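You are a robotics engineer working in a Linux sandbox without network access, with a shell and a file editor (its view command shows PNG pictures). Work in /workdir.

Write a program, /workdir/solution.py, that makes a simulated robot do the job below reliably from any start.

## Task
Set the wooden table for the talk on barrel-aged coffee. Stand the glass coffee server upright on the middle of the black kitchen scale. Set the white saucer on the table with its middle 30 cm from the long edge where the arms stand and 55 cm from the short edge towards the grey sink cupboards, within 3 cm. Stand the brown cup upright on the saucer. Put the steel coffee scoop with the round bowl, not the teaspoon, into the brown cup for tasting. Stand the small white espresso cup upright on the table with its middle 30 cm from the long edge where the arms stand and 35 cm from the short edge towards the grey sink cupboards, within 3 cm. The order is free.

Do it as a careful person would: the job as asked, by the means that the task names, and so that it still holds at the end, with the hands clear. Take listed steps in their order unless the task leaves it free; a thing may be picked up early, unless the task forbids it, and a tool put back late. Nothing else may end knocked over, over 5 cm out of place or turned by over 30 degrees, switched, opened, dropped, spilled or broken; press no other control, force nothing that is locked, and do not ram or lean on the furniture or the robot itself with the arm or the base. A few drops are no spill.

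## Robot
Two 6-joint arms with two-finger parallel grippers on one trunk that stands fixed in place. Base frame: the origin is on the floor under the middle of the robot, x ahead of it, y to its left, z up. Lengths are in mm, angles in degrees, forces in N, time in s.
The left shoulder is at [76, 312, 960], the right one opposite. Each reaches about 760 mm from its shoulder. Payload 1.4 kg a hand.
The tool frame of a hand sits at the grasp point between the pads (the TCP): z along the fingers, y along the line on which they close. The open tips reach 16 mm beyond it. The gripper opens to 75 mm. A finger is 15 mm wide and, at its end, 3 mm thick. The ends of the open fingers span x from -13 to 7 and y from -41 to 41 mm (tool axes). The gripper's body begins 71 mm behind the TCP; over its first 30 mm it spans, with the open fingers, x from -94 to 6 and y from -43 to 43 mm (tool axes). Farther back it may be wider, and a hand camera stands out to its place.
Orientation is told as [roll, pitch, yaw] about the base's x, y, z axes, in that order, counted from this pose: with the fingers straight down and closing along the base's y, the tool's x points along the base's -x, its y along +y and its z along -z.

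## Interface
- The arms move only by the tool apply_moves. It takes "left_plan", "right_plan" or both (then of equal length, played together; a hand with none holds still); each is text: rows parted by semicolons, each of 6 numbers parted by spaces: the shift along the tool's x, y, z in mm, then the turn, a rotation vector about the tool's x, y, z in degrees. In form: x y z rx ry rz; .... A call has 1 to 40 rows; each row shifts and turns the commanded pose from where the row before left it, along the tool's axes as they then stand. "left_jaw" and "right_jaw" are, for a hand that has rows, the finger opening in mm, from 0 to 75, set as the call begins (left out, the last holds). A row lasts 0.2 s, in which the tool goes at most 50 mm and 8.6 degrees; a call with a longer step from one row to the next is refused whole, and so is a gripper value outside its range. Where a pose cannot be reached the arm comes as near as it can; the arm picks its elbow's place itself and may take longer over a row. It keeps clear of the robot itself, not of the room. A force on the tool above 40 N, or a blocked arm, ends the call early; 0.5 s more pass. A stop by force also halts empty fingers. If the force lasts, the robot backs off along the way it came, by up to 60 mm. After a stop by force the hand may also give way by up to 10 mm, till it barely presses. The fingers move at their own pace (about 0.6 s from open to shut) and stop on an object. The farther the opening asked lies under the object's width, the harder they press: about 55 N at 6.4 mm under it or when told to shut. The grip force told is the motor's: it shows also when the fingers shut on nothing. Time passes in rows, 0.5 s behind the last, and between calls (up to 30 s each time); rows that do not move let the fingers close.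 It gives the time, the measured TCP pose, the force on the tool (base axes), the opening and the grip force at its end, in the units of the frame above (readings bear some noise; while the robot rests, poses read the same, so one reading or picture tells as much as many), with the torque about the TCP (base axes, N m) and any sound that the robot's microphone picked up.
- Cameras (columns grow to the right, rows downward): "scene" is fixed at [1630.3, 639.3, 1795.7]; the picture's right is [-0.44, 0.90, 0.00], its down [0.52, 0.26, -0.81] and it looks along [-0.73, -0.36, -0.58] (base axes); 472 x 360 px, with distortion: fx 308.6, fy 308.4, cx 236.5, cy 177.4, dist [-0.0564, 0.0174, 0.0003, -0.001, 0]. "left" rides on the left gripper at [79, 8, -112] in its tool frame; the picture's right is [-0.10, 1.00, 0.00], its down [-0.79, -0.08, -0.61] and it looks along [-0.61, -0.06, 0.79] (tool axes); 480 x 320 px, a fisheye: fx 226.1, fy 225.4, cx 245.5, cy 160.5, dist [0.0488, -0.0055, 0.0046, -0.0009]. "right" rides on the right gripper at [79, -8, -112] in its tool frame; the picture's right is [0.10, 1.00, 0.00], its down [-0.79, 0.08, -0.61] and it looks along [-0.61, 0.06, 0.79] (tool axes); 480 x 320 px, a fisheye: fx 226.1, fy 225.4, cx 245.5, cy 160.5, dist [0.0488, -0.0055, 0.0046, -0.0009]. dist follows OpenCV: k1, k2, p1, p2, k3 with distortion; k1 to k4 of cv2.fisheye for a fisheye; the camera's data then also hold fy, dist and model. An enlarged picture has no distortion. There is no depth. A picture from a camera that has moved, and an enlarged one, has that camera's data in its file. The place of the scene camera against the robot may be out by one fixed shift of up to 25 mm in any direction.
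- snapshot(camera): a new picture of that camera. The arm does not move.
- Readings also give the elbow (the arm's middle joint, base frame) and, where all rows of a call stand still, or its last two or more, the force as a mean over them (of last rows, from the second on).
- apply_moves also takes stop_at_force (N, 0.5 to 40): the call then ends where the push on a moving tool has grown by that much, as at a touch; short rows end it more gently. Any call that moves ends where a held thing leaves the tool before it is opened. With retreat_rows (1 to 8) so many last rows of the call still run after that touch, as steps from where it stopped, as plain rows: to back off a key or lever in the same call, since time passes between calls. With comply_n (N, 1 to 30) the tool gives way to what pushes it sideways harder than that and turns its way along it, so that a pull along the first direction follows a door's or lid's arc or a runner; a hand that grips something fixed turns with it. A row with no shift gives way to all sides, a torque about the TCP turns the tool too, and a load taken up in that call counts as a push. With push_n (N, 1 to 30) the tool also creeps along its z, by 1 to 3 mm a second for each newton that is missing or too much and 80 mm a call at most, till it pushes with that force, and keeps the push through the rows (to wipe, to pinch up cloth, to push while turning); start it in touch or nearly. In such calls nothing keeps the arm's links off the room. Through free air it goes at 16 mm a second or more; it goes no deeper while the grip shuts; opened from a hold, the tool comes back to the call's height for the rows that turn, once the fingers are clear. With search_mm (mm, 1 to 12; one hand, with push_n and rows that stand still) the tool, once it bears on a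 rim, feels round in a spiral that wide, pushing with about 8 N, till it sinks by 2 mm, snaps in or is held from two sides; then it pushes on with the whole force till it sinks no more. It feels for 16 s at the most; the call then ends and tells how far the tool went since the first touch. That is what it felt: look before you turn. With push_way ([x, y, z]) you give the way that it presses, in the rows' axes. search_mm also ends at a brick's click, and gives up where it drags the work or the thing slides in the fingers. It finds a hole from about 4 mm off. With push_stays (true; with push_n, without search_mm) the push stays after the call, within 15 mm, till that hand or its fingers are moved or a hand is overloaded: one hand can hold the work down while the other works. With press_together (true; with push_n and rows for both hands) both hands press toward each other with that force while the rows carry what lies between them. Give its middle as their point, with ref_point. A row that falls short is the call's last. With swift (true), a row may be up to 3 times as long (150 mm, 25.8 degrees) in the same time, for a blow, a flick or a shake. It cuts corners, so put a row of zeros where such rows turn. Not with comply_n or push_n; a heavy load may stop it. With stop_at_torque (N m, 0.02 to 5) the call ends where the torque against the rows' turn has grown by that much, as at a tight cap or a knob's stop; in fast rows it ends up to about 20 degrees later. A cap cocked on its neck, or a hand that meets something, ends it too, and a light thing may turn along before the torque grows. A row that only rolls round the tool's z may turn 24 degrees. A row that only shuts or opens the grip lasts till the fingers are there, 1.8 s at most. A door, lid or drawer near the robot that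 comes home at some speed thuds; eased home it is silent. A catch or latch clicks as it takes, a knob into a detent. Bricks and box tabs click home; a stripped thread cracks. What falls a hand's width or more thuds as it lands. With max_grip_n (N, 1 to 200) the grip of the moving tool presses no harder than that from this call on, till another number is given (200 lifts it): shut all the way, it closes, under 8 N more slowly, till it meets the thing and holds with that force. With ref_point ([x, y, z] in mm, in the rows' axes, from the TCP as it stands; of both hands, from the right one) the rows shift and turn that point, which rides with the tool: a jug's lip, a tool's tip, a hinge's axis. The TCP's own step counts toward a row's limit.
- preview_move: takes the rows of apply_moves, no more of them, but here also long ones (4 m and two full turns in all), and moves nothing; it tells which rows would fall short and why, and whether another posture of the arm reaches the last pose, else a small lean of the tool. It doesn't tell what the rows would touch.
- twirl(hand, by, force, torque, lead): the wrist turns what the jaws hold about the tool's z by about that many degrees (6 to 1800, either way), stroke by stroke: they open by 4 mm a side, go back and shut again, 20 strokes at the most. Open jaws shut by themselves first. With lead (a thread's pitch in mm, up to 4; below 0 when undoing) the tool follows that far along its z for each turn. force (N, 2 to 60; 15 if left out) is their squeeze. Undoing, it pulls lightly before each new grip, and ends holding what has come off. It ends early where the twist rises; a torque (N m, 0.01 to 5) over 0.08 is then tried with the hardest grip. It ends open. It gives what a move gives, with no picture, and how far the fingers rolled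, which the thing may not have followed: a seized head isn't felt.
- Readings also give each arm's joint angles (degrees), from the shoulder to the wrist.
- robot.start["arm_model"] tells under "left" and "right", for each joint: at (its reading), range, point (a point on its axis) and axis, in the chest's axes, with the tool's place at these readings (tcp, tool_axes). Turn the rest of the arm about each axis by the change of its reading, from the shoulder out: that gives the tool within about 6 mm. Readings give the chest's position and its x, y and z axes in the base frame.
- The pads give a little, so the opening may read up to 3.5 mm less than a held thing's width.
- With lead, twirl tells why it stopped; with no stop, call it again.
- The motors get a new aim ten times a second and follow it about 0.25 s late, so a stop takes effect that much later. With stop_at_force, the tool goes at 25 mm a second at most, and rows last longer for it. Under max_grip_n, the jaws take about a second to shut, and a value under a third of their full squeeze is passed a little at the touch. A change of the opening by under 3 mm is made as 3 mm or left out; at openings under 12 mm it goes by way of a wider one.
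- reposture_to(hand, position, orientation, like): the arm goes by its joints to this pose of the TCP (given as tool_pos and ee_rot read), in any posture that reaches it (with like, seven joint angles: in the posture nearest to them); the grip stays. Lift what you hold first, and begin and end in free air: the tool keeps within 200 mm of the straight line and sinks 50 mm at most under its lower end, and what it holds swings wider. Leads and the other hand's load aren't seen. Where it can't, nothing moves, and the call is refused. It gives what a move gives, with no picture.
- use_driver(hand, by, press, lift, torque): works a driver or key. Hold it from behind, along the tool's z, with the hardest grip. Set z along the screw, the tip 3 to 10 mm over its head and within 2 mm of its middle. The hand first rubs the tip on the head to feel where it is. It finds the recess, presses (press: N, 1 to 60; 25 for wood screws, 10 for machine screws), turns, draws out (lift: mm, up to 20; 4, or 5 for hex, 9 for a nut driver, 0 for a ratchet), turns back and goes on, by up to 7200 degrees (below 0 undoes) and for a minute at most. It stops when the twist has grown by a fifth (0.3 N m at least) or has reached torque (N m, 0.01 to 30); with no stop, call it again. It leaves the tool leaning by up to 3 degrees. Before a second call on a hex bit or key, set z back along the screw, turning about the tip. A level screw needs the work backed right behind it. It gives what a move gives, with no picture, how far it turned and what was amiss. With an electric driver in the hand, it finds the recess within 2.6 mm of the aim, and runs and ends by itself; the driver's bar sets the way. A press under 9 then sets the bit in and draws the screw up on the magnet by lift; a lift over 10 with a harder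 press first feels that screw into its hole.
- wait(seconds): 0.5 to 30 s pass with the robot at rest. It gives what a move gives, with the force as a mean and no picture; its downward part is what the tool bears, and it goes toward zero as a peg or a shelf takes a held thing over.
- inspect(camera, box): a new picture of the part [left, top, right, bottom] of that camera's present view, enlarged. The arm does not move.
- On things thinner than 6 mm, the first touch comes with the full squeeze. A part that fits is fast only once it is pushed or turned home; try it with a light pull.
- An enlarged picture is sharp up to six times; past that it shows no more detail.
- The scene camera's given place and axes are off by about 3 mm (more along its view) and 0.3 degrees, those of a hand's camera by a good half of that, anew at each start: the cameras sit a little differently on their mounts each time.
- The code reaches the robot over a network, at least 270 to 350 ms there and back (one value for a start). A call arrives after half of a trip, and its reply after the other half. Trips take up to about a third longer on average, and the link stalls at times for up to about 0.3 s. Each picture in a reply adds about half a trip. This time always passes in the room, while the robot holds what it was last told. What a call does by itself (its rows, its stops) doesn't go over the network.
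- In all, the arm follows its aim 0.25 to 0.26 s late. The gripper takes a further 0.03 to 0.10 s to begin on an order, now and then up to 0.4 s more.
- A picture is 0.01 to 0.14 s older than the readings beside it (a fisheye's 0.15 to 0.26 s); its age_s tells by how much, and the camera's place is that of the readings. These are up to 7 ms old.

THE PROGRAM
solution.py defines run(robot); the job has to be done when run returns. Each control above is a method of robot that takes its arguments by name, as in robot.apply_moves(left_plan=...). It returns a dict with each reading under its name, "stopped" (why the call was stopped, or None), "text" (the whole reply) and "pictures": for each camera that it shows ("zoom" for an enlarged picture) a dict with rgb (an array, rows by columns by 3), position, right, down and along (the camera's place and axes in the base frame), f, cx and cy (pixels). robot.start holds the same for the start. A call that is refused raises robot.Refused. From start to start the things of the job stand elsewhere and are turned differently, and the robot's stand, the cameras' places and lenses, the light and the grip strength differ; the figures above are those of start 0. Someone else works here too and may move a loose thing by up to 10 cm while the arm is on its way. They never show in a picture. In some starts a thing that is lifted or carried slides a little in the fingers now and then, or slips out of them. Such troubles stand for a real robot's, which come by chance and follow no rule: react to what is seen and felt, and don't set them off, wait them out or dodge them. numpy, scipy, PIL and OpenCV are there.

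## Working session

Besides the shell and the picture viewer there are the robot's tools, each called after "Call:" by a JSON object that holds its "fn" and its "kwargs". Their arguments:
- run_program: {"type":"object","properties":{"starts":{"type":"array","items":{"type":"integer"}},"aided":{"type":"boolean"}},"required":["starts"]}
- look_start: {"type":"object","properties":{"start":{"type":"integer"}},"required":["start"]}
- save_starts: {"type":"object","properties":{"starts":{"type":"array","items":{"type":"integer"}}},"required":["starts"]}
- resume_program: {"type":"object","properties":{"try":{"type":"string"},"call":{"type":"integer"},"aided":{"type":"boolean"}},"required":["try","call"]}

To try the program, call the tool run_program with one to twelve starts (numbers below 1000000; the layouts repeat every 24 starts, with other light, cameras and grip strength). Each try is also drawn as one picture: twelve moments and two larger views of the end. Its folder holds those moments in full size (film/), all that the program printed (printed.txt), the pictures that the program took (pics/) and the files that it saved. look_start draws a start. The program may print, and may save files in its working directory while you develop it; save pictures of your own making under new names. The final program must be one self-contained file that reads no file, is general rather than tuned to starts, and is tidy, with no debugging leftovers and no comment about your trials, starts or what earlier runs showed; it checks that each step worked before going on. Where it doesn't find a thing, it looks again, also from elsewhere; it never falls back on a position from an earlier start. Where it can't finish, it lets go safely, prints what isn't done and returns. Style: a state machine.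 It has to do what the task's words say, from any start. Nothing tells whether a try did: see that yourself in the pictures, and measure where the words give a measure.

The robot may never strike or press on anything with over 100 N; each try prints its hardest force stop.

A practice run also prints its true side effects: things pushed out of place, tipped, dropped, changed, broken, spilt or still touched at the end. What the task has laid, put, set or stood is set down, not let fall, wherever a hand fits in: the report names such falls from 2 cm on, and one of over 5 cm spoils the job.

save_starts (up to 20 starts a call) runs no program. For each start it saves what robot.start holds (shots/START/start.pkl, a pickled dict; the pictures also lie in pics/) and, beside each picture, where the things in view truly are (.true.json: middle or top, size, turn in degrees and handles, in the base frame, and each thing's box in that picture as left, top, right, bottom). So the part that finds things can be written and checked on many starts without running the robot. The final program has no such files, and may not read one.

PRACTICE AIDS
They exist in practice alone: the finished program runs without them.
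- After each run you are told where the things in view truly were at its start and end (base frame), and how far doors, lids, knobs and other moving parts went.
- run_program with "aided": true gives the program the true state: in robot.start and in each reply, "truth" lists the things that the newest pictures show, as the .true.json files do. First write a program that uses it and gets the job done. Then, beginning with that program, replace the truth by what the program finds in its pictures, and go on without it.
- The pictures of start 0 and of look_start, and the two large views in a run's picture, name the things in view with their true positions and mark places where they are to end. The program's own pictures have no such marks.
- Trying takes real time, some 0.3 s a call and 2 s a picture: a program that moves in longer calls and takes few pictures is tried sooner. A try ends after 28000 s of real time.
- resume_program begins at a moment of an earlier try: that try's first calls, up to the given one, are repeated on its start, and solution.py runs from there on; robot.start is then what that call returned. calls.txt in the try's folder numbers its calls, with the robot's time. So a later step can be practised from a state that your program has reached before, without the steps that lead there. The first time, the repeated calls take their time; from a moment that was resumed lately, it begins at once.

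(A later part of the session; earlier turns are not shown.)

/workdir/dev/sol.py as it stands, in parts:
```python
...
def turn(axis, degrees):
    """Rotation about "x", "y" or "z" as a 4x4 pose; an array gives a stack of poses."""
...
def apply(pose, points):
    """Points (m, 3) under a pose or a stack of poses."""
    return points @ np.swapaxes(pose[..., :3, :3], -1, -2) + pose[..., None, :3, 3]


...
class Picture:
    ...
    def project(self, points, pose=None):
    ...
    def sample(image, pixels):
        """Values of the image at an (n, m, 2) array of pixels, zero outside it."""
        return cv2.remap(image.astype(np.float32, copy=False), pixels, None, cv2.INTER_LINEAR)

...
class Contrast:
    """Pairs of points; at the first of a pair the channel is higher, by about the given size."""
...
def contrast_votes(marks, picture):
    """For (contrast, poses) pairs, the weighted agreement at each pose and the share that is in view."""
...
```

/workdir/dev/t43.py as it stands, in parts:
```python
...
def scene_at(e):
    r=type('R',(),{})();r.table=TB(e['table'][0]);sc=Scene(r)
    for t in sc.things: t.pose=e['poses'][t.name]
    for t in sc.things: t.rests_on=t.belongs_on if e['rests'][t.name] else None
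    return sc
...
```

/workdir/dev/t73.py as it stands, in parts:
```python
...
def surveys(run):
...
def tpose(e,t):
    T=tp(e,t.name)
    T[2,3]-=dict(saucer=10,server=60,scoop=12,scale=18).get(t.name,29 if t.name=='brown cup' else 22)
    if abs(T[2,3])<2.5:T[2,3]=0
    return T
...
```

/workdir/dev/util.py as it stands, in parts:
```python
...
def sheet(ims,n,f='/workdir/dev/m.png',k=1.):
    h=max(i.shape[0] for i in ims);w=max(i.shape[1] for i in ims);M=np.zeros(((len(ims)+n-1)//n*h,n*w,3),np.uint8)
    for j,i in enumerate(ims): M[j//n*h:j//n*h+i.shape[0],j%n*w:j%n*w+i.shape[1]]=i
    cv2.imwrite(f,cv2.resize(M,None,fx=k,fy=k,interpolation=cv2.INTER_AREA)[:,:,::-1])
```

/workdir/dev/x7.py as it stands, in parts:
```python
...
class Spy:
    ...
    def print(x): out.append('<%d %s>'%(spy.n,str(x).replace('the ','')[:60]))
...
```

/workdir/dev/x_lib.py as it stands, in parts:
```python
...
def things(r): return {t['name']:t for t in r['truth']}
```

```bash
cd /workdir/dev; cat show.py | head -50; cat t43.py | head -40; python3 t73.py 043_start130 scale 30 | tail -1; ls -t *.png /tmp/*.png 2>/dev/null | head -3
```

```text
from util import *
def load(run):
    L=pickle.load(open(f'/workdir/runs/{run}/log.pkl','rb'))
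    fs=[(f,json.load(open(f[:-4]+'.json'))) for f in sorted(glob.glob(f'/workdir/runs/{run}/pics/*.png'),key=lambda f:int(f.split('/')[-1].split('_')[0])) if '/000_' not in f]
    for e in L:
        if e['kind']=='pic':
            for k,(f,j) in enumerate(fs):
                if e['cam'] in f.split('/')[-1] and int(f.split('/')[-1].split('_')[0])>=e['n']-1 and np.allclose(j['position'],e['shot']['position'],atol=.2) and np.allclose(j['along'],e['shot']['along'],atol=2e-3) and abs(j.get('cx',0)-e['shot']['cx'])<.6:
                    e['file']=f;fs=fs[k+1:];break
    return L
def rgb(e): return cv2.imread(e['file'])[:,:,::-1].copy()
def shot_of(f):
    j=json.load(open(f[:-4]+'.json'));j['rgb']=cv2.imread(f)[:,:,::-1].copy();return j
def rebuild(run):
    """Rig with table and map from a run's folder, and its log."""
    L=load(run);fs=sorted(glob.glob(f'/workdir/runs/{run}/pics/*.png'));s=int(run.split('start')[1])
    fs=[f for f in fs if '/000_' not in f];over=shot_of(fs[0]);tiles=[]
    for f in fs[1:]:
        if 'zoom' not in f:break
        tiles.append(shot_of(f))
    st=[e for e in L if e['kind']=='start'];st=st[0]['start'] if st else pickle.load(open(f'/workdir/shots/{s}/start.pkl','rb'))
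    rig=Rig(Fake(dict(start=st,over=over,tiles=tiles,hands=[])));rig.scan=lambda *a:[Picture(t,rig.table.camera) for t in tiles]
    rig.tiles=rig.find_table()
    for e in L:
        if e['kind']=='pic': e['shot']=dict(e['shot'],rgb=rgb(e))
    return rig,L
if __name__=='__main__':
    L=load(sys.argv[1]);ims=[]
    for e in L:
        if e['kind']=='pic' and any(k in e['tag']+' '+e['cam'] for k in sys.argv[3:]):
            im=(255*(rgb(e)/255.)**.75).astype(np.uint8);cv2.putText(im,f"{e['n']} {e['tag']} {e.get('located','')}",(3,14),0,.5,(0,255,0),1);ims.append(im)
    sheet(ims,int(sys.argv[2]))
from nl import *
np.set_printoptions(precision=1,suppress=True,linewidth=250)
def scene_at(e):
    r=type('R',(),{})();r.table=TB(e['table'][0]);sc=Scene(r)
    for t in sc.things: t.pose=e['poses'][t.name]
    for t in sc.things: t.rests_on=t.belongs_on if e['rests'][t.name] else None
    return sc
if __name__=='__main__':
  ims=[]
  for spec in sys.argv[1:]:
    run,n=spec.split(':');L=NL(run);e=[e for e in L if e['n']==int(n) and e['kind']=='pic'][0]
    sc=scene_at(e);held=[t for t in sc.things if t.name==e['thing'] and e['holding']]
    p=picture(e).without([outline(h,14.) for h in held])
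    im=(255*(p.shot['rgb']/255.)**.55).astype(np.uint8);im=(im*(0.6+0.4*p.visible[...,None])).astype(np.uint8)
    for t in sc.known(*held):
        if (t.upright or not t.rests_on) and p.shows(t.pose[:3,3],100.):
            views=sc.views_of(t,[p]);here,score=polish(t,t.pose,views);seen=tally(body_votes,t,t.pose[None],views)[1]
            pose=sc.sight(t,[p]);T=tp(e,t.name)
            print(spec,t.name,'score %.2f seen %.2f'%(score,seen[0]),None if pose is None else (pose-t.pose)[:3,3],'true',(T-t.pose)[:2,3], '' if pose is None else likeness(t,pose[None],views))
            for P,c in((t.pose,(0,255,0)),(pose,(255,0,0))):
                if P is not None:
                    for u,v in p.project(apply(P,thing_balls(t)[:,:3])): cv2.circle(im,(int(u),int(v)),1,c,-1)
    im=cv2.resize(im,(520,420));cv2.putText(im,spec,(3,14),0,.5,(0,255,0),1);ims.append(im)
  sheet(ims,3)
    ['0.90/0.7', '0.93/0.3', '0.91/0.2']
m.png
ends_041.png
m1.png
```

```bash
cd /workdir/dev; cat > t87.py <<'E'
from t73 import *
run=sys.argv[1];n=int(sys.argv[2]) if len(sys.argv)>2 else 0
for k,(S,pics,hv,E) in enumerate(surveys(run)):
    if k<n: continue
    sc=scene_at(E);t=sc.things[0];T=tpose(S,t)
    x,y=np.meshgrid(np.arange(130,-130,-.8),np.arange(105,-105,-.8),indexing='ij')
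    pts=apply(T,np.stack([x,y,18+0*x],-1));ims=[]
    for p in pics+hv:
        px=p.project(pts);im=cv2.remap(p.shot['rgb'],px,None,cv2.INTER_LINEAR)
        if (p.sample(p.visible,px)>.99).mean()>.3: ims.append((255*(im/255.)**.6).astype(np.uint8))
    sheet(ims,5);break
E
python3 t87.py 043_start130; grep -n "def sheet" -A12 util.py
```

```text
31:def sheet(ims,n,f='/workdir/dev/m.png',k=1.):
32-    h=max(i.shape[0] for i in ims);w=max(i.shape[1] for i in ims);M=np.zeros(((len(ims)+n-1)//n*h,n*w,3),np.uint8)
33-    for j,i in enumerate(ims): M[j//n*h:j//n*h+i.shape[0],j%n*w:j%n*w+i.shape[1]]=i
34-    cv2.imwrite(f,cv2.resize(M,None,fx=k,fy=k,interpolation=cv2.INTER_AREA)[:,:,::-1])
```

View /workdir/dev/m.png

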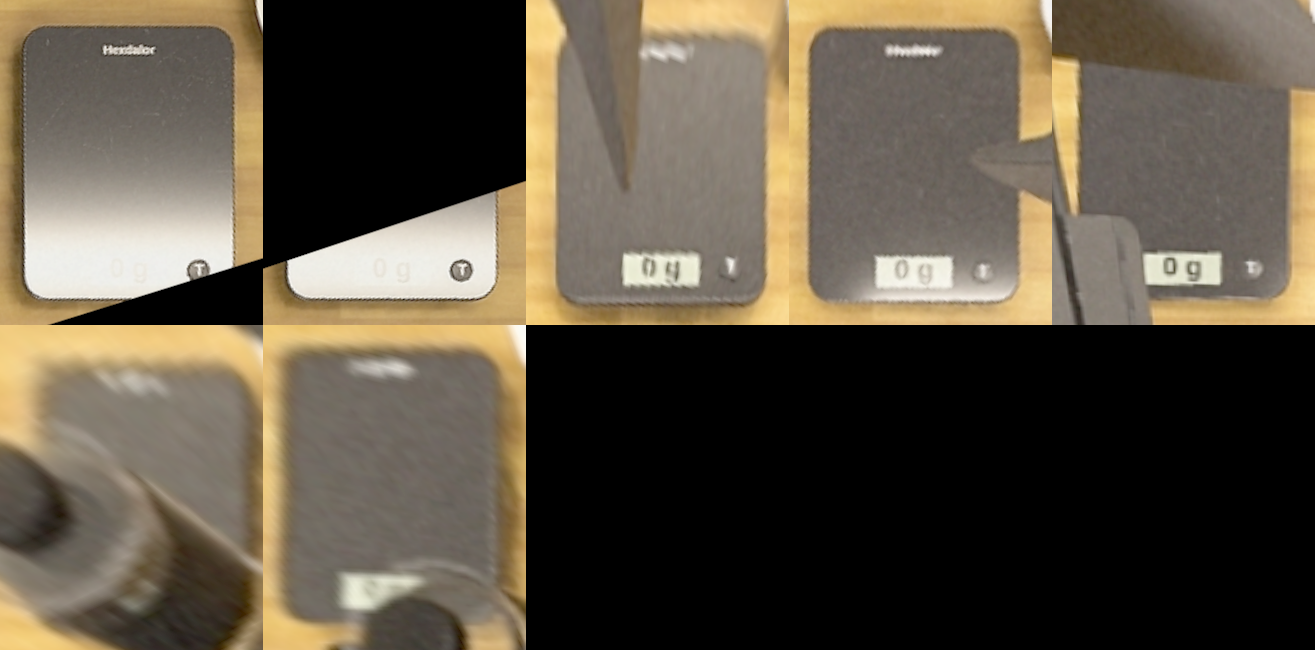

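```bash
cd /workdir/dev; cat nl.py; ls ../runs/*/log.pkl | wc -l; ls ../runs/*/log.pkl | sed 's/.*runs.//;s/.log.pkl//' | tr '\n' ' '; nproc
```

```text
from tl import *
from t9 import TB
def NL(run): return load(run)
def fake_arm(e,hand):
    a=Arm.__new__(Arm);d=e['arms'][hand];a.hand=hand;a.side=1. if hand=='left' else -1.
    for k in('joints','aim','bias','error','gap','mount'): setattr(a,k,d[k])
    return a
def picture(e):
    shot=dict(e['shot'],rgb=rgb(e))
    if e['cam'] in('zoom','scene'): return Picture(shot,e['table'][1] if e['table'] else camera_pose(shot)).without([b for h in HANDS for b in arm_outlines(fake_arm(e,h))])
    return Rig.hand_picture(fake_arm(e,e['cam']),shot)
def crop(p,pt,half=110,out=300,gamma=.6,im=None):
    u,v=p.project(np.array([pt]))[0];s=p.shot['f']/norm(pt-p.pose[:3,3]);r=half*s
    im=(255*(p.shot['rgb']/255.)**gamma).astype(np.uint8) if im is None else im
    if not(0<u<im.shape[1] and 0<v<im.shape[0]): return None
    k=out/(2*r);M=np.array([[k,0,out/2-k*u],[0,k,out/2-k*v]])
    return cv2.warpAffine(im,M,(out,out),flags=cv2.INTER_CUBIC)
def groups(L):
    """runs of consecutive pictures"""
    out=[];cur=[]
    for e in L:
        if e['kind']=='pic' and (not cur or cur[-1]['state']==e['state']): cur.append(e)
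        else:
            if cur: out.append(cur)
            cur=[e] if e['kind']=='pic' else []
    return [g for g in out+[cur] if g and g[0]['state'] not in('unfold','look_around')]
def true_scene(e):
    r=type('R',(),{})();r.table=TB(e['table'][0]);sc=Scene(r)
    for t in sc.things:
        T=tp(e,t.name)
        if T is None: continue
        T[2,3]-=dict(saucer=10,server=60,scoop=12,scale=18).get(t.name,29 if t.name=='brown cup' else 22)
        if abs(T[2,3])<2.5:T[2,3]=0
        t.pose=T;t.rests_on=t.belongs_on if T[2,3]>3 else None
    return sc
113
004_start14 005_start14 008_start12 008_start15 009_start15 009_start18 009_start20 009_start22 010_start19 010_start20 010_start22 010_start6 011_start24 011_start25 013_start26 013_start27 013_start28 013_start29 013_start30 013_start31 013_start32 013_start33 013_start34 013_start35 013_start36 013_start37 015_start26 015_start27 015_start28 015_start29 015_start30 015_start31 015_start38 015_start39 015_start40 015_start41 015_start42 015_start43 016_start44 016_start45 016_start46 016_start47 016_start48 016_start49 016_start56 016_start57 016_start58 016_start59 016_start60 016_start61 021_start44 021_start47 021_start56 021_start61 025_start0 025_start1 025_start10 025_start13 025_start15 025_start17 025_start19 025_start2 025_start4 025_start5 025_start6 025_start8 026_start0 026_start1 026_start11 026_start12 026_start14 026_start2 026_start20 026_start3 026_start5 026_start6 026_start7 026_start9 027_start68 027_start69 027_start70 027_start71 027_start72 027_start73 027_start74 027_start75 027_start76 027_start77 027_start78 027_start79 036_start83 036_start86 036_start91 038_start86 039_start104 039_start105 039_start106 039_start107 039_start108 039_start109 039_start110 039_start111 039_start112 039_start113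 039_start114 039_start92 040_start12 040_start14 040_start18 040_start3 040_start9 043_start127 043_start130 2
```

```bash
cd /workdir/dev; cat > t88.py <<'E'
from t73 import *
import itertools,time
def P(xs,ys): return np.array([[x,y,18.] for x in xs for y in ys],float)
d1=P([-88],[-26,-22,22,26])
d2=P([-81,-93],[-25,-20,20,25])
lg=P([90],np.arange(-16,17,4.))
C={'old':[Contrast('light',.6,d1,d1+[26,0,0])],
   'new':[Contrast('light',1.0,d2,d2+[26,0,0]),Contrast('light',1.0,d2,d2*[1,0,1]+np.sign(d2)*[0,40,0])],
   'logo':[Contrast('light',1.0,lg,lg+[s,0,0]) for s in(-9,9)]}
runs=[r.split('/')[-2] for r in sorted(glob.glob('/workdir/runs/0[2-9]*/log.pkl')) if int(r.split('/')[-2][:3])>=25]
for run in runs[int(sys.argv[1])::2]:
    try:
        S,pics,hv,E=next(surveys(run))
    except Exception as ex: print(run,'skip',repr(ex)[:40]);continue
    sc=scene_at(E);t=sc.things[0];T=tpose(S,t);poses=T@turn('z',np.array([0.,180.]));s=run
    for k,c in C.items():
        v=lambda ps:sum(contrast_votes([(x,poses) for x in c],p)[0] for p in ps)
        a,b=v(pics),v(hv);s+='  %s scene %5.2f %5.2f hand %5.2f %5.2f'%(k,*a,*b)
    print(s,flush=True)
E
(python3 t88.py 0 > /tmp/a0.txt & python3 t88.py 1 > /tmp/a1.txt; wait); sort /tmp/a0.txt /tmp/a1.txt
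```

```text
025_start0  old scene  3.86  0.06 hand  0.97  0.68  new scene  3.26  0.16 hand  1.15  0.36  logo scene  2.89  0.12 hand -0.08  0.04
025_start1  old scene  3.90  0.77 hand  3.77  1.13  new scene  3.45  0.28 hand  2.95  0.56  logo scene  3.28  0.01 hand  1.92  0.50
025_start10  old scene  0.97  0.43 hand  1.70  0.97  new scene  0.84  0.19 hand  1.66  0.55  logo scene  1.72  0.05 hand  0.79  0.09
025_start13  old scene  0.97  0.03 hand  1.83  1.52  new scene  0.85  0.11 hand  1.59  0.67  logo scene  0.83  0.00 hand  0.37  0.27
025_start15  old scene  2.54  1.36 hand  2.74  0.94  new scene  1.62  0.22 hand  2.18  0.47  logo scene  1.40 -0.11 hand  0.82  0.14
025_start17  old scene  1.58 -0.48 hand  1.56  0.58  new scene  0.76  0.28 hand  1.23  0.30  logo scene  2.20  0.06 hand  0.39  0.53
025_start19  old scene  0.97  0.31 hand  5.13  1.71  new scene  0.84  0.13 hand  3.89  0.82  logo scene  0.84  0.19 hand  2.49  1.01
025_start2  old scene  1.94  0.24 hand  2.57  0.71  new scene  1.71  0.07 hand  1.93  0.41  logo scene  0.82  0.04 hand  1.00  0.54
025_start4  old scene  1.95  0.50 hand  2.88  1.47  new scene  1.73  0.30 hand  2.29  0.69  logo scene  1.94  0.23 hand  1.58  0.19
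025_start5  old scene  0.98  0.25 hand  1.85  1.28  new scene  0.88  0.17 hand  1.66  0.61  logo scene  0.85  0.26 hand  0.98  0.44
025_start6  old scene  2.19  0.50 hand  1.56  1.11  new scene  1.94  0.13 hand  1.30  0.45  logo scene  0.77 -0.24 hand  1.42 -0.15
025_start8  old scene  6.86  0.09 hand  5.32  1.98  new scene  6.08  0.11 hand  3.85  0.83  logo scene  6.42 -1.34 hand  0.87 -0.12
026_start0  old scene  3.86  0.06 hand  1.21  0.72  new scene  3.26  0.16 hand  1.13  0.35  logo scene  2.88  0.11 hand -0.16 -0.04
026_start1  old scene  3.90  0.77 hand  3.70  1.16  new scene  3.45  0.28 hand  2.99  0.61  logo scene  3.28  0.01 hand  2.27  0.55
026_start11  old scene  0.98  0.46 hand -0.03  0.57  new scene  0.87  0.25 hand -0.16  0.30  logo scene  1.68  0.10 hand -0.01  0.00
026_start12  old scene  0.97  0.25 hand  1.96  0.79  new scene  0.86  0.12 hand  1.60  0.37  logo scene  0.85  0.19 hand  0.89  0.45
026_start14  old scene  7.35  1.65 hand  2.18  1.17  new scene  6.65  0.03 hand  1.81  0.57  logo scene  4.76 -1.64 hand  1.18  0.41
026_start2  old scene  1.94  0.24 hand  2.57  0.76  new scene  1.71  0.07 hand  1.93  0.43  logo scene  0.82  0.04 hand  0.80  0.50
026_start20  old scene  6.84  1.27 hand  1.84  0.74  new scene  6.06 -0.04 hand  1.48  0.32  logo scene  4.79 -1.10 hand  0.63 -0.06
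026_start3  old scene  1.96  0.44 hand  2.84  1.16  new scene  1.74  0.23 hand  2.15  0.87  logo scene  1.70  0.09 hand  0.37  0.43
026_start5  old scene  0.98  0.26 hand  1.86  1.19  new scene  0.88  0.17 hand  1.67  0.54  logo scene  0.85  0.26 hand  0.98  0.45
026_start6  old scene  2.19  0.50 hand  1.53  1.07  new scene  1.94  0.13 hand  1.41  0.47  logo scene  0.78 -0.24 hand  1.52 -0.11
026_start7  old scene  2.89  0.80 hand  4.80  1.57  new scene  2.53  0.37 hand  3.32  0.90  logo scene  2.42  0.01 hand  1.34  0.86
026_start9  old scene  2.45  0.24 hand  0.90  0.75  new scene  2.29  0.13 hand  1.06  0.50  logo scene  0.85  0.07 hand  0.95  0.08
027_start68  old scene  5.40  0.65 hand  1.94  0.56  new scene  4.52  0.07 hand  1.51  0.38  logo scene  4.92 -1.01 hand  0.48  0.26
027_start69  old scene  3.92  0.94 hand  1.99  1.00  new scene  3.52  0.43 hand  1.85  0.63  logo scene  3.47  0.33 hand  1.10  0.43
027_start70  old scene  2.20  0.43 hand  2.21  1.37  new scene  2.07  0.41 hand  1.73  0.64  logo scene  1.72  0.63 hand  1.01  0.31
027_start71  old scene  3.92  0.14 hand  4.79  1.74  new scene  3.50 -0.09 hand  3.84  0.87  logo scene  2.69 -0.67 hand  2.39  0.12
027_start72  old scene  4.90  1.16 hand  1.23  0.64  new scene  4.40  0.78 hand  1.57  0.29  logo scene  4.35  1.27 hand  0.12  0.31
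027_start73  old scene  7.83  1.61 hand  4.02  1.80  new scene  6.40  0.32 hand  3.63  0.90  logo scene  6.74 -1.05 hand  2.30  0.30
027_start74  old scene  0.98  0.02 hand  2.74  0.63  new scene  0.97  0.09 hand  2.16  0.46  logo scene  0.85 -0.03 hand  0.84  0.20
027_start75  old scene  3.92  0.88 hand  2.87  1.52  new scene  3.53  0.20 hand  2.25  0.86  logo scene  3.31 -0.34 hand  1.57  0.00
027_start76  old scene  1.95  0.52 hand  2.58  1.35  new scene  1.72  0.23 hand  2.23  0.56  logo scene  1.70  0.15 hand  1.88  0.04
027_start77  old scene  6.87  0.76 hand  1.82  1.35  new scene  6.47  0.36 hand  1.52  0.63  logo scene  6.65 -0.94 hand  0.87  0.24
027_start78  old scene  8.74  3.80 hand  1.49  1.09  new scene  7.61  0.51 hand  1.26  0.39  logo scene  5.24 -1.31 hand  1.21 -0.12
027_start79  old scene  7.84  1.70 hand  4.96  1.80  new scene  7.02  0.06 hand  3.51  0.93  logo scene  6.22 -1.15 hand  1.05  0.51
036_start83  old scene  1.90  0.36 hand  0.02  0.67  new scene  1.68  0.20 hand -0.27  0.31  logo scene  1.93  0.05 hand  0.05 -0.01
036_start86  old scene  4.91  0.93 hand  2.10  1.01  new scene  4.43  0.64 hand  2.03  0.53  logo scene  4.65 -0.40 hand  1.49  0.07
036_start91  old scene  2.91  0.99 hand  5.12  1.55  new scene  2.54  0.40 hand  4.05  0.66  logo scene  2.52  0.30 hand  2.62  0.70
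038_start86  old scene  4.91  0.93 hand  1.96  1.03  new scene  4.43  0.66 hand  1.81  0.55  logo scene  4.66 -0.38 hand  1.37 -0.06
039_start104  old scene  1.95  0.54 hand  5.48  1.81  new scene  1.72  0.29 hand  4.06  0.78  logo scene  1.69  0.36 hand  2.00  0.47
039_start105  old scene  0.98  0.45 hand  1.24  1.59  new scene  0.88  0.17 hand  1.26  0.72  logo scene  1.73  0.13 hand  1.24  0.18
039_start106  old scene  2.94  1.06 hand  2.15  1.22  new scene  2.75  0.20 hand  1.96  0.69  logo scene  3.70 -0.17 hand  0.96  0.10
039_start107  old scene  3.16  2.21 hand  0.69  0.69  new scene  2.59  0.78 hand  0.23  0.33  logo scene  0.70  0.10 hand  0.04 -0.03
039_start108  old scene  0.98  0.29 hand  2.00  0.70  new scene  0.87  0.14 hand  1.66  0.34  logo scene  0.85  0.05 hand  0.33  0.33
039_start109  old scene  1.95  0.30 hand  1.54  1.22  new scene  1.72  0.16 hand  1.50  0.52  logo scene  1.03  0.12 hand  0.44  0.10
039_start110  old scene  0.95  0.20 hand  1.74  1.11  new scene  1.05 -0.02 hand  1.65  0.55  logo scene  0.47 -0.09 hand  1.09  0.24
039_start111  old scene  8.32  0.57 hand  2.76  1.13  new scene  7.26 -0.12 hand  2.14  0.51  logo scene  6.61 -1.51 hand  0.86 -0.10
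039_start112  old scene  1.95  0.29 hand  3.74  1.48  new scene  1.73  0.11 hand  2.41  0.84  logo scene  0.90  0.01 hand  1.73  0.41
039_start113  old scene  1.46  1.01 hand  1.07  0.71  new scene  1.30  0.27 hand  0.87  0.29  logo scene  0.55 -0.20 hand  0.28  0.10
039_start114  old scene  5.87  0.62 hand  2.22  0.82  new scene  5.00 -0.05 hand  1.69  0.45  logo scene  4.50 -0.93 hand -0.01  0.23
039_start92  old scene  1.94  0.18 hand  1.76  0.56  new scene  1.49  0.14 hand  1.49  0.38  logo scene  1.52 -0.03 hand  0.59  0.28
040_start12  old scene  0.97  0.26 hand  1.96  0.74  new scene  0.86  0.12 hand  1.57  0.33  logo scene  0.85  0.19 hand  0.93  0.45
040_start14  old scene  7.35  1.65 hand  1.97  1.14  new scene  6.65  0.04 hand  1.79  0.55  logo scene  4.76 -1.65 hand  1.18  0.45
040_start18  old scene  2.94  0.69 hand  2.13  0.78  new scene  2.63  0.34 hand  1.68  0.38  logo scene  2.59  0.23 hand -0.20  0.30
040_start3  old scene  1.96  0.44 hand  2.84  1.13  new scene  1.74  0.23 hand  2.15  0.88  logo scene  1.70  0.09 hand  0.37  0.43
040_start9  old scene  2.45  0.24 hand  1.14  0.94  new scene  2.29  0.13 hand  1.21  0.59  logo scene  0.85  0.07 hand  1.01 -0.00
043_start127  old scene  0.98 -0.02 hand  4.68  1.05  new scene  0.86  0.31 hand  3.95  0.97  logo scene  1.22  0.46 hand  1.34  1.66
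043_start130  old scene  0.15  0.08 hand  1.79  1.21  new scene  0.06  0.05 hand  1.82  0.57  logo scene  0.82  0.00 hand  1.12  0.72
```

```bash
cd /workdir; cat src/50_plan.py
```

```text
# ---------------------------------------------------------------- room to move

def hand_balls(gap):
    """Balls (x, y, z, radius) in the tool frame that fill the fingers, and those that fill the rest."""
    fingers = [(x, side * (gap / 2 + radius), z, radius)
               for z, radius, xs in ((14.0, 2.0, (-6.0, 5.0)), (-5.0, 4.5, (-25.0, 2.0)),
                                     (-28.0, 8.0, (-48.0, -24.0, -1.0)), (-56.0, 12.0, (-78.0, -42.0, -6.0)))
               for x in xs for side in (-1, 1)]
    rail = [(x, y, -86.0, 18.0) for x in (-78.0, -44.0, -10.0) for y in (-28.0, 28.0)]
    rest = [(-44.0, 0.0, -120.0, 36.0), (-44.0, 0.0, -166.0, 44.0),
            (10.0, 0.0, -120.0, 14.0), (45.0, 0.0, -120.0, 14.0), (84.0, 0.0, -118.0, 27.0)]
    return np.array(fingers), np.array(rail + rest)


UPPER_ARM_BALLS = np.array([(0.0, 0.0, z, 44.0) for z in np.linspace(0.0, UPPER_ARM, 6)])
FOREARM_BALLS = np.array([(x, 0.0, FOREARM_RISE, 40.0) for x in np.linspace(45.0, FOREARM, 5)])


def carry_balls(pose, balls):
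    moved = apply(pose, balls[:, :3])
    return np.concatenate([moved, np.broadcast_to(balls[:, 3:], moved.shape[:-1] + (1,))], -1)


def thing_balls(thing):
    points = [ring(radius, height, AROUND[::2]) for radius, height in thing.discs]
    points += [thing.handle[0][::3]] if thing.handle else []
    return np.pad(np.vstack(points), ((0, 0), (0, 1)), constant_values=2.0)


def block_offsets(thing, points):
    """For each of the thing's blocks, how far beside it and how far above it the points lie, given in its frame."""
    x, y, z = np.moveaxis(points.astype(np.float32), -1, 0)
    for middle, length, width, radius, top in thing.blocks:
        yield np.hypot((abs(x - middle) - length).clip(0.0), (abs(y) - width).clip(0.0)) - radius, z - top


def block_distance(thing, points):
    """Distance of points, given in the thing's frame, from its blocks; below zero inside."""
    return np.min([np.hypot(beside.clip(0.0), above.clip(0.0)) + np.maximum(beside, above).clip(None, 0.0)
                   for beside, above in block_offsets(thing, points)], 0)


def headroom(balls, things, margin):
    """For each set of balls, how high it passes over those things that come within the margin of it."""
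    least, radius = np.full(balls.shape[:-2], 200.0), balls[..., 3] + margin
    for thing in things:
        for beside, above in block_offsets(thing, apply(np.linalg.inv(thing.pose), balls[..., :3])):
            dip = np.sqrt((radius ** 2 - beside.clip(0.0) ** 2).clip(0.0)) - margin
            least = np.minimum(least, np.where(beside < radius, above - dip, 200.0).min(-1))
    return least


def clearance(balls, things):
    """For each set of balls, the least room between it and the things."""
    least = np.full(balls.shape[:-2], 200.0)
    for thing in things:
        distance = block_distance(thing, apply(np.linalg.inv(thing.pose), balls[..., :3]))
        least = np.minimum(least, (distance - balls[..., 3]).min(-1))
    return least


def arm_balls(arm, joints, gap):
    """The fingers' balls, and those of the rest of the hand and of the arm, at these joint readings."""
    shoulder, elbow, _, _, tool = arm.frames(joints)
    fingers, rest = (carry_balls(tool, balls) for balls in hand_balls(gap))
    links = carry_balls(elbow, FOREARM_BALLS), carry_balls(shoulder, UPPER_ARM_BALLS)
    return fingers, np.concatenate([rest, *links], -2)


def arm_outlines(arm):
    """Convex bodies, as (points, margin), that cover the arm where it stands."""
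    parts = [(apply(arm.pose(), part), 3.0) for part in gripper_parts(arm.gap)]
    return parts + [(ball[None, :3], ball[3] + 3.0) for ball in arm_balls(arm, arm.joints, arm.gap)[1]]


def arm_clearance(arm, joints, gap, things, touched=()):
    """Room between the arm and the things, the table and itself; the fingers may touch some things."""
    fingers, rest = arm_balls(arm, joints, gap)
    camera, upper_arm = rest[..., 10:11, :], rest[..., -len(UPPER_ARM_BALLS):, :]
    own = (norm(upper_arm[..., :3] - camera[..., :3]) - upper_arm[..., 3] - camera[..., 3]).min(-1)
    table = np.where((rest[..., :11, 2] - rest[..., :11, 3]).min(-1) < 0.0, 0.0, 200.0)
    return np.min([own, table, clearance(rest, things),
                   clearance(fingers, [thing for thing in things if thing not in touched])], 0)


def slack(joints):
    """Degrees that are left to the nearest joint limit or to a nearly stretched elbow."""
    left = np.minimum(joints - JOINT_LOW, JOINT_HIGH - joints).min(-1)
    return np.minimum(left + 1.0, 0.6 * (joints[..., 2] - JOINT_LOW[2] - 8.0))


def shortfall(value, least, ample):
    """A cost that is 0 at an ample value, 1 at the least one and infinite below."""
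    return np.where(value < least, np.inf, ((ample - value).clip(0.0) / (ample - least)) ** 2)


def raised(joints, degrees):
    return joints - np.multiply.outer(degrees, [0.0, 1.0, 0.0, 0.0, 0.0, 0.0])


def hovering(joints):
    """The posture from which the hand comes down to this one."""
    return raised(joints, 7.0)


def route(arm, start, end, gap, things):
    """Waypoints for an empty hand from one posture to another, clear of the things."""
    ways = [np.array([start, (2 * start + end) / 3, (start + 2 * end) / 3, end])]
    for first, last in itertools.product((0.0, 12.0, 24.0, 36.0), repeat=2):
        ways.append(np.array([start, raised(start, first), raised(end, last), end]))
    ways = np.array(ways)
    share = np.linspace(0.1, 0.9, 7)[:, None, None, None]
    samples = ways[:, :-1] * (1 - share) + ways[:, 1:] * share
    lowest = arm_balls(arm, samples, gap)[0][..., 2].min(-1)
    room = np.minimum(arm_clearance(arm, samples, gap, things), lowest)
    length = abs(np.diff(ways, axis=1)).max(-1).sum(-1)
    best = np.argmin((((60.0 - room).clip(0.0) / 30.0) ** 4).mean((0, 2)) + length / 200.0)
    return ways[best, 1:]


# ---------------------------------------------------------------- planning one thing's way

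@dataclass
class Transfer:
    """One pick and place: who holds the thing how, where it goes by which poses, and how far it has got."""
    thing: Thing
    arm: Arm
    grip: int
    start: np.ndarray
    goal: np.ndarray
    way: np.ndarray
    cost: float
    gap: float = None
    passed: int = 0
    returning: bool = False
    lowering: bool = False

    @property
    def hold(self):
        return self.thing.grips.holds[self.grip]

    @property
    def entry(self):
        return self.thing.grips.entries[self.grip]

    @property
    def slides(self):
        return self.grip < self.thing.grips.sliding

    @property
    def load(self):
        centre = np.linalg.inv(self.hold) @ [0.0, 0.0, 0.4 * self.thing.discs[-1][1], 1.0]
        return NO_LOAD if self.slides else self.thing.weight * centre

    def stretch_end(self):
        """Where on the way to stop next: a little further on, or where it has risen to pass over something."""
        ahead = self.way[self.passed:]
        length = np.cumsum(norm(np.diff((ahead @ self.hold)[:, :3, 3], axis=0)))
        risen = self.thing.upright & (ahead[1:, 2, 3] > max(ahead[0, 2, 3] + 3.0, ahead[:, 2, 3].max() - 5.0))
        return self.passed + 1 + int(np.argmax((length > 65.0) | (length >= length[-1]) | risen))


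def hold_costs(arm, thing, poses, others, support=None):
    """Costs, by pose of the thing and by grip, of coming to it and holding it there."""
    grips = thing.grips
    tools = poses[:, None] @ grips.holds
    held = arm.solve(tools)
    costs = shortfall(slack(held), 1.0, 14.0)
    costs[poses[:, 2, 3] > 3.0, :grips.sliding] = np.inf
    reached = np.nonzero(np.isfinite(costs))
    entered = arm.solve_near(poses[reached[0]] @ grips.entries[reached[1]])
    joints = np.stack([held[reached], entered, hovering(entered)])
    room = arm_clearance(arm, joints, grips.opening, others, [support]).min(0, initial=200.0)
    costs[reached] += shortfall(room, 8.0, 40.0) + shortfall(slack(entered), 0.0, 3.0)
    return costs


def run_up(goals):
    """Poses from which the scoop comes to its goals in the cup bowl first, starting outside the saucer."""
    back = ring(1.0, 0.0, np.ravel(heading(goals[..., :3, 0]))).reshape(goals.shape[:-2] + (3,))
    return shift(*np.moveaxis(np.multiply.outer(np.linspace(125.0, 0.0, 8), back), -1, 0)) @ goals


def footprint_room(thing, poses, others):
    """Room between the thing at these poses and the others, as seen from above."""
    return clearance(carry_balls(poses, thing_balls(thing)) * [1.0, 1.0, 0.0, 1.0], others)


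def lines_between(arm, thing, hold, goal):
    """Straight and bowed lines of poses from where the thing is to the goal, and their costs."""
    share = np.linspace(0.0, 1.0, 25)
    change = difference(thing.pose, goal)
    if thing.upright:
        line = nudge(thing.pose, share[:, None] * change)
    else:
        joints = arm.solve_near(np.array([thing.pose, goal]) @ hold)
        line = arm.pose(joints[0] + share[:, None] * (joints[1] - joints[0])) @ np.linalg.inv(hold)
    side, bow, peak = (np.r_[straight, values] for straight, values
                       in zip((0.0, 0.0, 0.5), grid([-1.0, 1.0], [40.0, 85.0, 140.0, 220.0], [0.25, 0.5, 0.75])))
    arch = np.sin(np.pi / 2 * np.minimum(share / peak[:, None], (1.0 - share) / (1.0 - peak[:, None])))
    aside = (side * bow)[:, None] * arch / (norm(change[:2]) + 20.0)
    return shift(-aside * change[1], aside * change[0]) @ line, bow / 400.0


def skimming(arm, thing, hold, ways, others, margin):
    """The ways with each pose just high enough to pass over the table and over what is within the margin."""
    body = carry_balls(ways, thing_balls(thing))
    balls = np.concatenate([body, *arm_balls(arm, arm.solve_near(ways @ hold), 10.0)], -2)
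    rise = thing.lift - np.minimum(body[..., 2].min(-1), headroom(balls, others, margin))
    height = maximum_filter1d(ways[..., 2, 3] + rise, 3)
    return shift(z=height - ways[..., 2, 3]) @ ways


def best_way(arm, thing, grip, goal, others, table):
    """The cheapest way on which this arm can carry the thing, and its cost; low ways are the cheap ones."""
    hold = thing.grips.holds[grip]
    ending = goal[None] if thing.upright or goal[2, 3] < 3.0 else run_up(goal)
    ways, costs = lines_between(arm, thing, hold, ending[0])
    if not thing.upright:
        costs = costs + 6.0 * (1.0 - footprint_room(thing, ways, others) / 25.0).clip(0.0, 1.0).mean(1)
    ways = np.concatenate([ways, np.tile(ending[1:], (len(ways), 1, 1, 1))], 1)
    if grip >= thing.grips.sliding:
        ways = np.concatenate([skimming(arm, thing, hold, ways, others, margin) for margin in (8.0, 18.0)])
        costs = np.tile(costs, 2)
    joints, body = arm.solve_near(ways @ hold), carry_balls(ways, thing_balls(thing))
    risk = shortfall(thing.highest - body[..., 2].min(-1), 0.0, thing.highest - thing.lift)
    costs = costs + 0.5 * shortfall(slack(joints).min(1), 0.0, 10.0) + 0.5 * risk.max(1) + 2.0 * risk.mean(1)
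    usable = np.isfinite(costs) & (abs(np.diff(joints, axis=1)).max((1, 2)) < 30.0)
    usable &= table.margin(ways[..., :3, 3]).min(1) > min(25.0, table.margin(thing.place) - 10.0)
    if not usable.any():
        return None, np.inf
    room = np.minimum(arm_clearance(arm, joints[usable], 10.0, others), clearance(body[usable], others))
    costs = costs[usable] + shortfall(room.min(1), 7.0, 20.0)
    return ways[usable][np.argmin(costs)], costs.min()


def way_back(transfer, others):
    """The transfer that leads back along the way it came, to the nearest spot where the thing can stand."""
    thing, arm = transfer.thing, transfer.arm
    way = transfer.way[transfer.passed::-1]
    spots = shift(z=-way[:, 2, 3]) @ way
    room = np.minimum(clearance(carry_balls(spots, thing_balls(thing)), others),
                      arm_clearance(arm, arm.solve_near(spots @ transfer.hold), thing.grips.opening, others))
    goal = transfer.start
    if thing.upright and room.max() > 7.0:
        stop = int(np.argmax(room > min(15.0, room.max() - 1.0)))
        way, goal = way[:stop + 1], spots[stop]
    if not transfer.slides:
        way = skimming(arm, thing, transfer.hold, way, others, 8.0)
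    return replace(transfer, goal=goal, way=way, passed=0, returning=True)


def best_transfer(arms, table, thing, goals, goal_costs, around, support=None):
    """The best single pick and place of the thing to one of the goal poses, or None."""
    others = [other for other in around if other.rests_on is not thing]
    if not len(goals) or any(other.upright and other.rests_on is thing for other in around):
        return None
    options = []
    for arm in arms:
        pick = hold_costs(arm, thing, thing.pose[None], around, thing.rests_on)[0] + thing.grips.costs
        if np.isfinite(pick).any():
            swing = abs(difference(thing.pose, goals)[:, 5]) if thing.upright else 0.0
            costs = hold_costs(arm, thing, goals, others, support) + pick + (goal_costs + swing / 400.0)[:, None]
            order = np.argsort(costs, axis=None)[:min(np.isfinite(costs).sum(), 60)]
            options += [(costs.flat[k], arm, *np.unravel_index(k, costs.shape)) for k in order]
    best = None
    for count, (cost, arm, goal, grip) in enumerate(sorted(options, key=lambda option: option[0])):
        if best is not None and (cost > best.cost or count > 25):
            break
        way, more = best_way(arm, thing, grip, goals[goal], others, table)
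        if cost + more < (np.inf if best is None else best.cost):
            best = Transfer(thing, arm, grip, thing.pose, goals[goal], way, cost + more)
    return best


def free_spots(table, thing, others, kept_free=()):
    """Poses on the bare table where the thing can wait, clear of the others and of the given balls."""
    yaws = np.arange(0.0, 360.0, 30.0) if thing.handle else [0.0]
    x, y, yaw = grid(np.arange(60.0, 360.0, 50.0), np.arange(100.0, TABLE_SIZE[1] - 99.0, 50.0), yaws)
    spots = shift(x + table.corner[0], y + table.corner[1]) @ turn("z", yaw)
    balls = carry_balls(spots, thing_balls(thing))
    room = np.minimum(clearance(balls, others), table.margin(balls).min(-1) + 10.0)
    if len(kept_free):
        inside = block_distance(thing, apply(np.linalg.inv(spots), kept_free[:, :3])) - kept_free[:, 3]
        room = np.minimum(room, inside.min(-1))
    costs = shortfall(room, 25.0, 60.0) + norm(spots[:, :2, 3] - thing.place) / 500.0
    keep = np.argsort(costs)[:min(np.isfinite(costs).sum(), 60000 // len(thing.grips.holds))]
    return spots[keep], costs[keep]


def best_relay(arms, table, thing, goals, goal_costs, others, support):
    """The best move to a spot from which new grips, or the other arm, lead on to the goal; or None."""
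    spots, costs = free_spots(table, thing, others)
    if not len(spots) or not len(goals):
        return None
    holds = np.hstack([hold_costs(arm, thing, spots, others) + thing.grips.costs / 2 for arm in arms])
    finish = np.hstack([hold_costs(arm, thing, goals, others, support) + thing.grips.costs / 2 for arm in arms])
    onward = (holds + (finish + goal_costs[:, None]).min(0)).min(1, initial=np.inf)
    onward = np.minimum(onward, (holds + (holds + (costs + onward)[:, None]).min(0, initial=np.inf)).min(1) + 3.0)
    useful = np.isfinite(onward)
    return best_transfer(arms, table, thing, spots[useful], (costs + 1.5 * onward)[useful], others)


def spinning_pushes(server):
    """Pushes aslant on the server's foot, by which it turns about a point beside it: its poses and the tool's."""
    side, way, skew = grid(np.arange(60.0, 301.0, 15.0), [-1.0, 1.0], [-20.0, 0.0, 20.0])
    foot, pivot = turn("z", side[:, None]), shift(-44.0, -62.0 * way[:, None])
    spin = pivot @ turn("z", np.outer(way, np.linspace(0.0, 50.0, 6))) @ np.linalg.inv(pivot)
    poses = server.pose @ foot @ spin @ np.linalg.inv(foot)
    tools = poses @ foot @ shift(55.0, 0.0, 20.0) @ turn("z", 180.0 + skew[:, None]) @ leaning(48.0) @ shift(z=-16.0)
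    return poses, np.concatenate([tools[:, :1] @ shift(z=-40.0), tools, tools[:, -1:] @ shift(z=-40.0)], 1)


def best_spin(arms, table, server, others):
    """The arm and the tool poses of the push that best brings the server's handle within reach; or None."""
    poses, tools = spinning_pushes(server)
    ends = (poses[:, -1:] @ turn("z", np.arange(-45.0, 46.0, 15.0))).reshape(-1, 4, 4)
    reached = np.any([np.isfinite(hold_costs(arm, server, ends, others)).any(1) for arm in arms], 0)
    distance = np.min([norm(poses[:, -1, :2, 3] - arm.frames(arm.aim)[0][:2, 3]) for arm in arms], 0)
    body = carry_balls(poses, thing_balls(server))
    room = np.minimum(clearance(body, others), table.margin(body).min(-1) - 20.0)
    costs = distance / 100.0 - 5.0 * reached.reshape(len(poses), -1).mean(1)
    costs += shortfall(room.min(1), min(5.0, room[0, 0] - 1.0), 40.0)
    options = []
    for arm in arms:
        joints = arm.solve(tools)
        total = costs + shortfall(slack(joints).min(1), 1.0, 14.0)
        total += shortfall(arm_clearance(arm, joints, 0.0, others).min(1), 8.0, 40.0)
        options.append((total.min(), arm, tools[total.argmin()]))
    cost, *push = min(options, key=lambda option: option[0])
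    return push if np.isfinite(cost) else None


def swept_balls(transfer):
    """Balls that fill the room which a transfer takes up."""
    arm, thing = transfer.arm, transfer.thing
    ends = np.array([thing.pose, transfer.goal])
    poses = np.concatenate([ends, transfer.way[::3]])
    joints = arm.solve_near(np.concatenate([poses @ transfer.hold, ends @ transfer.entry]))
    balls = np.concatenate([part.reshape(-1, 4) for part in (*arm_balls(arm, joints, thing.grips.opening),
                                                             carry_balls(poses, thing_balls(thing)))])
    return balls[balls[:, 2] - balls[:, 3] < 150.0]
```

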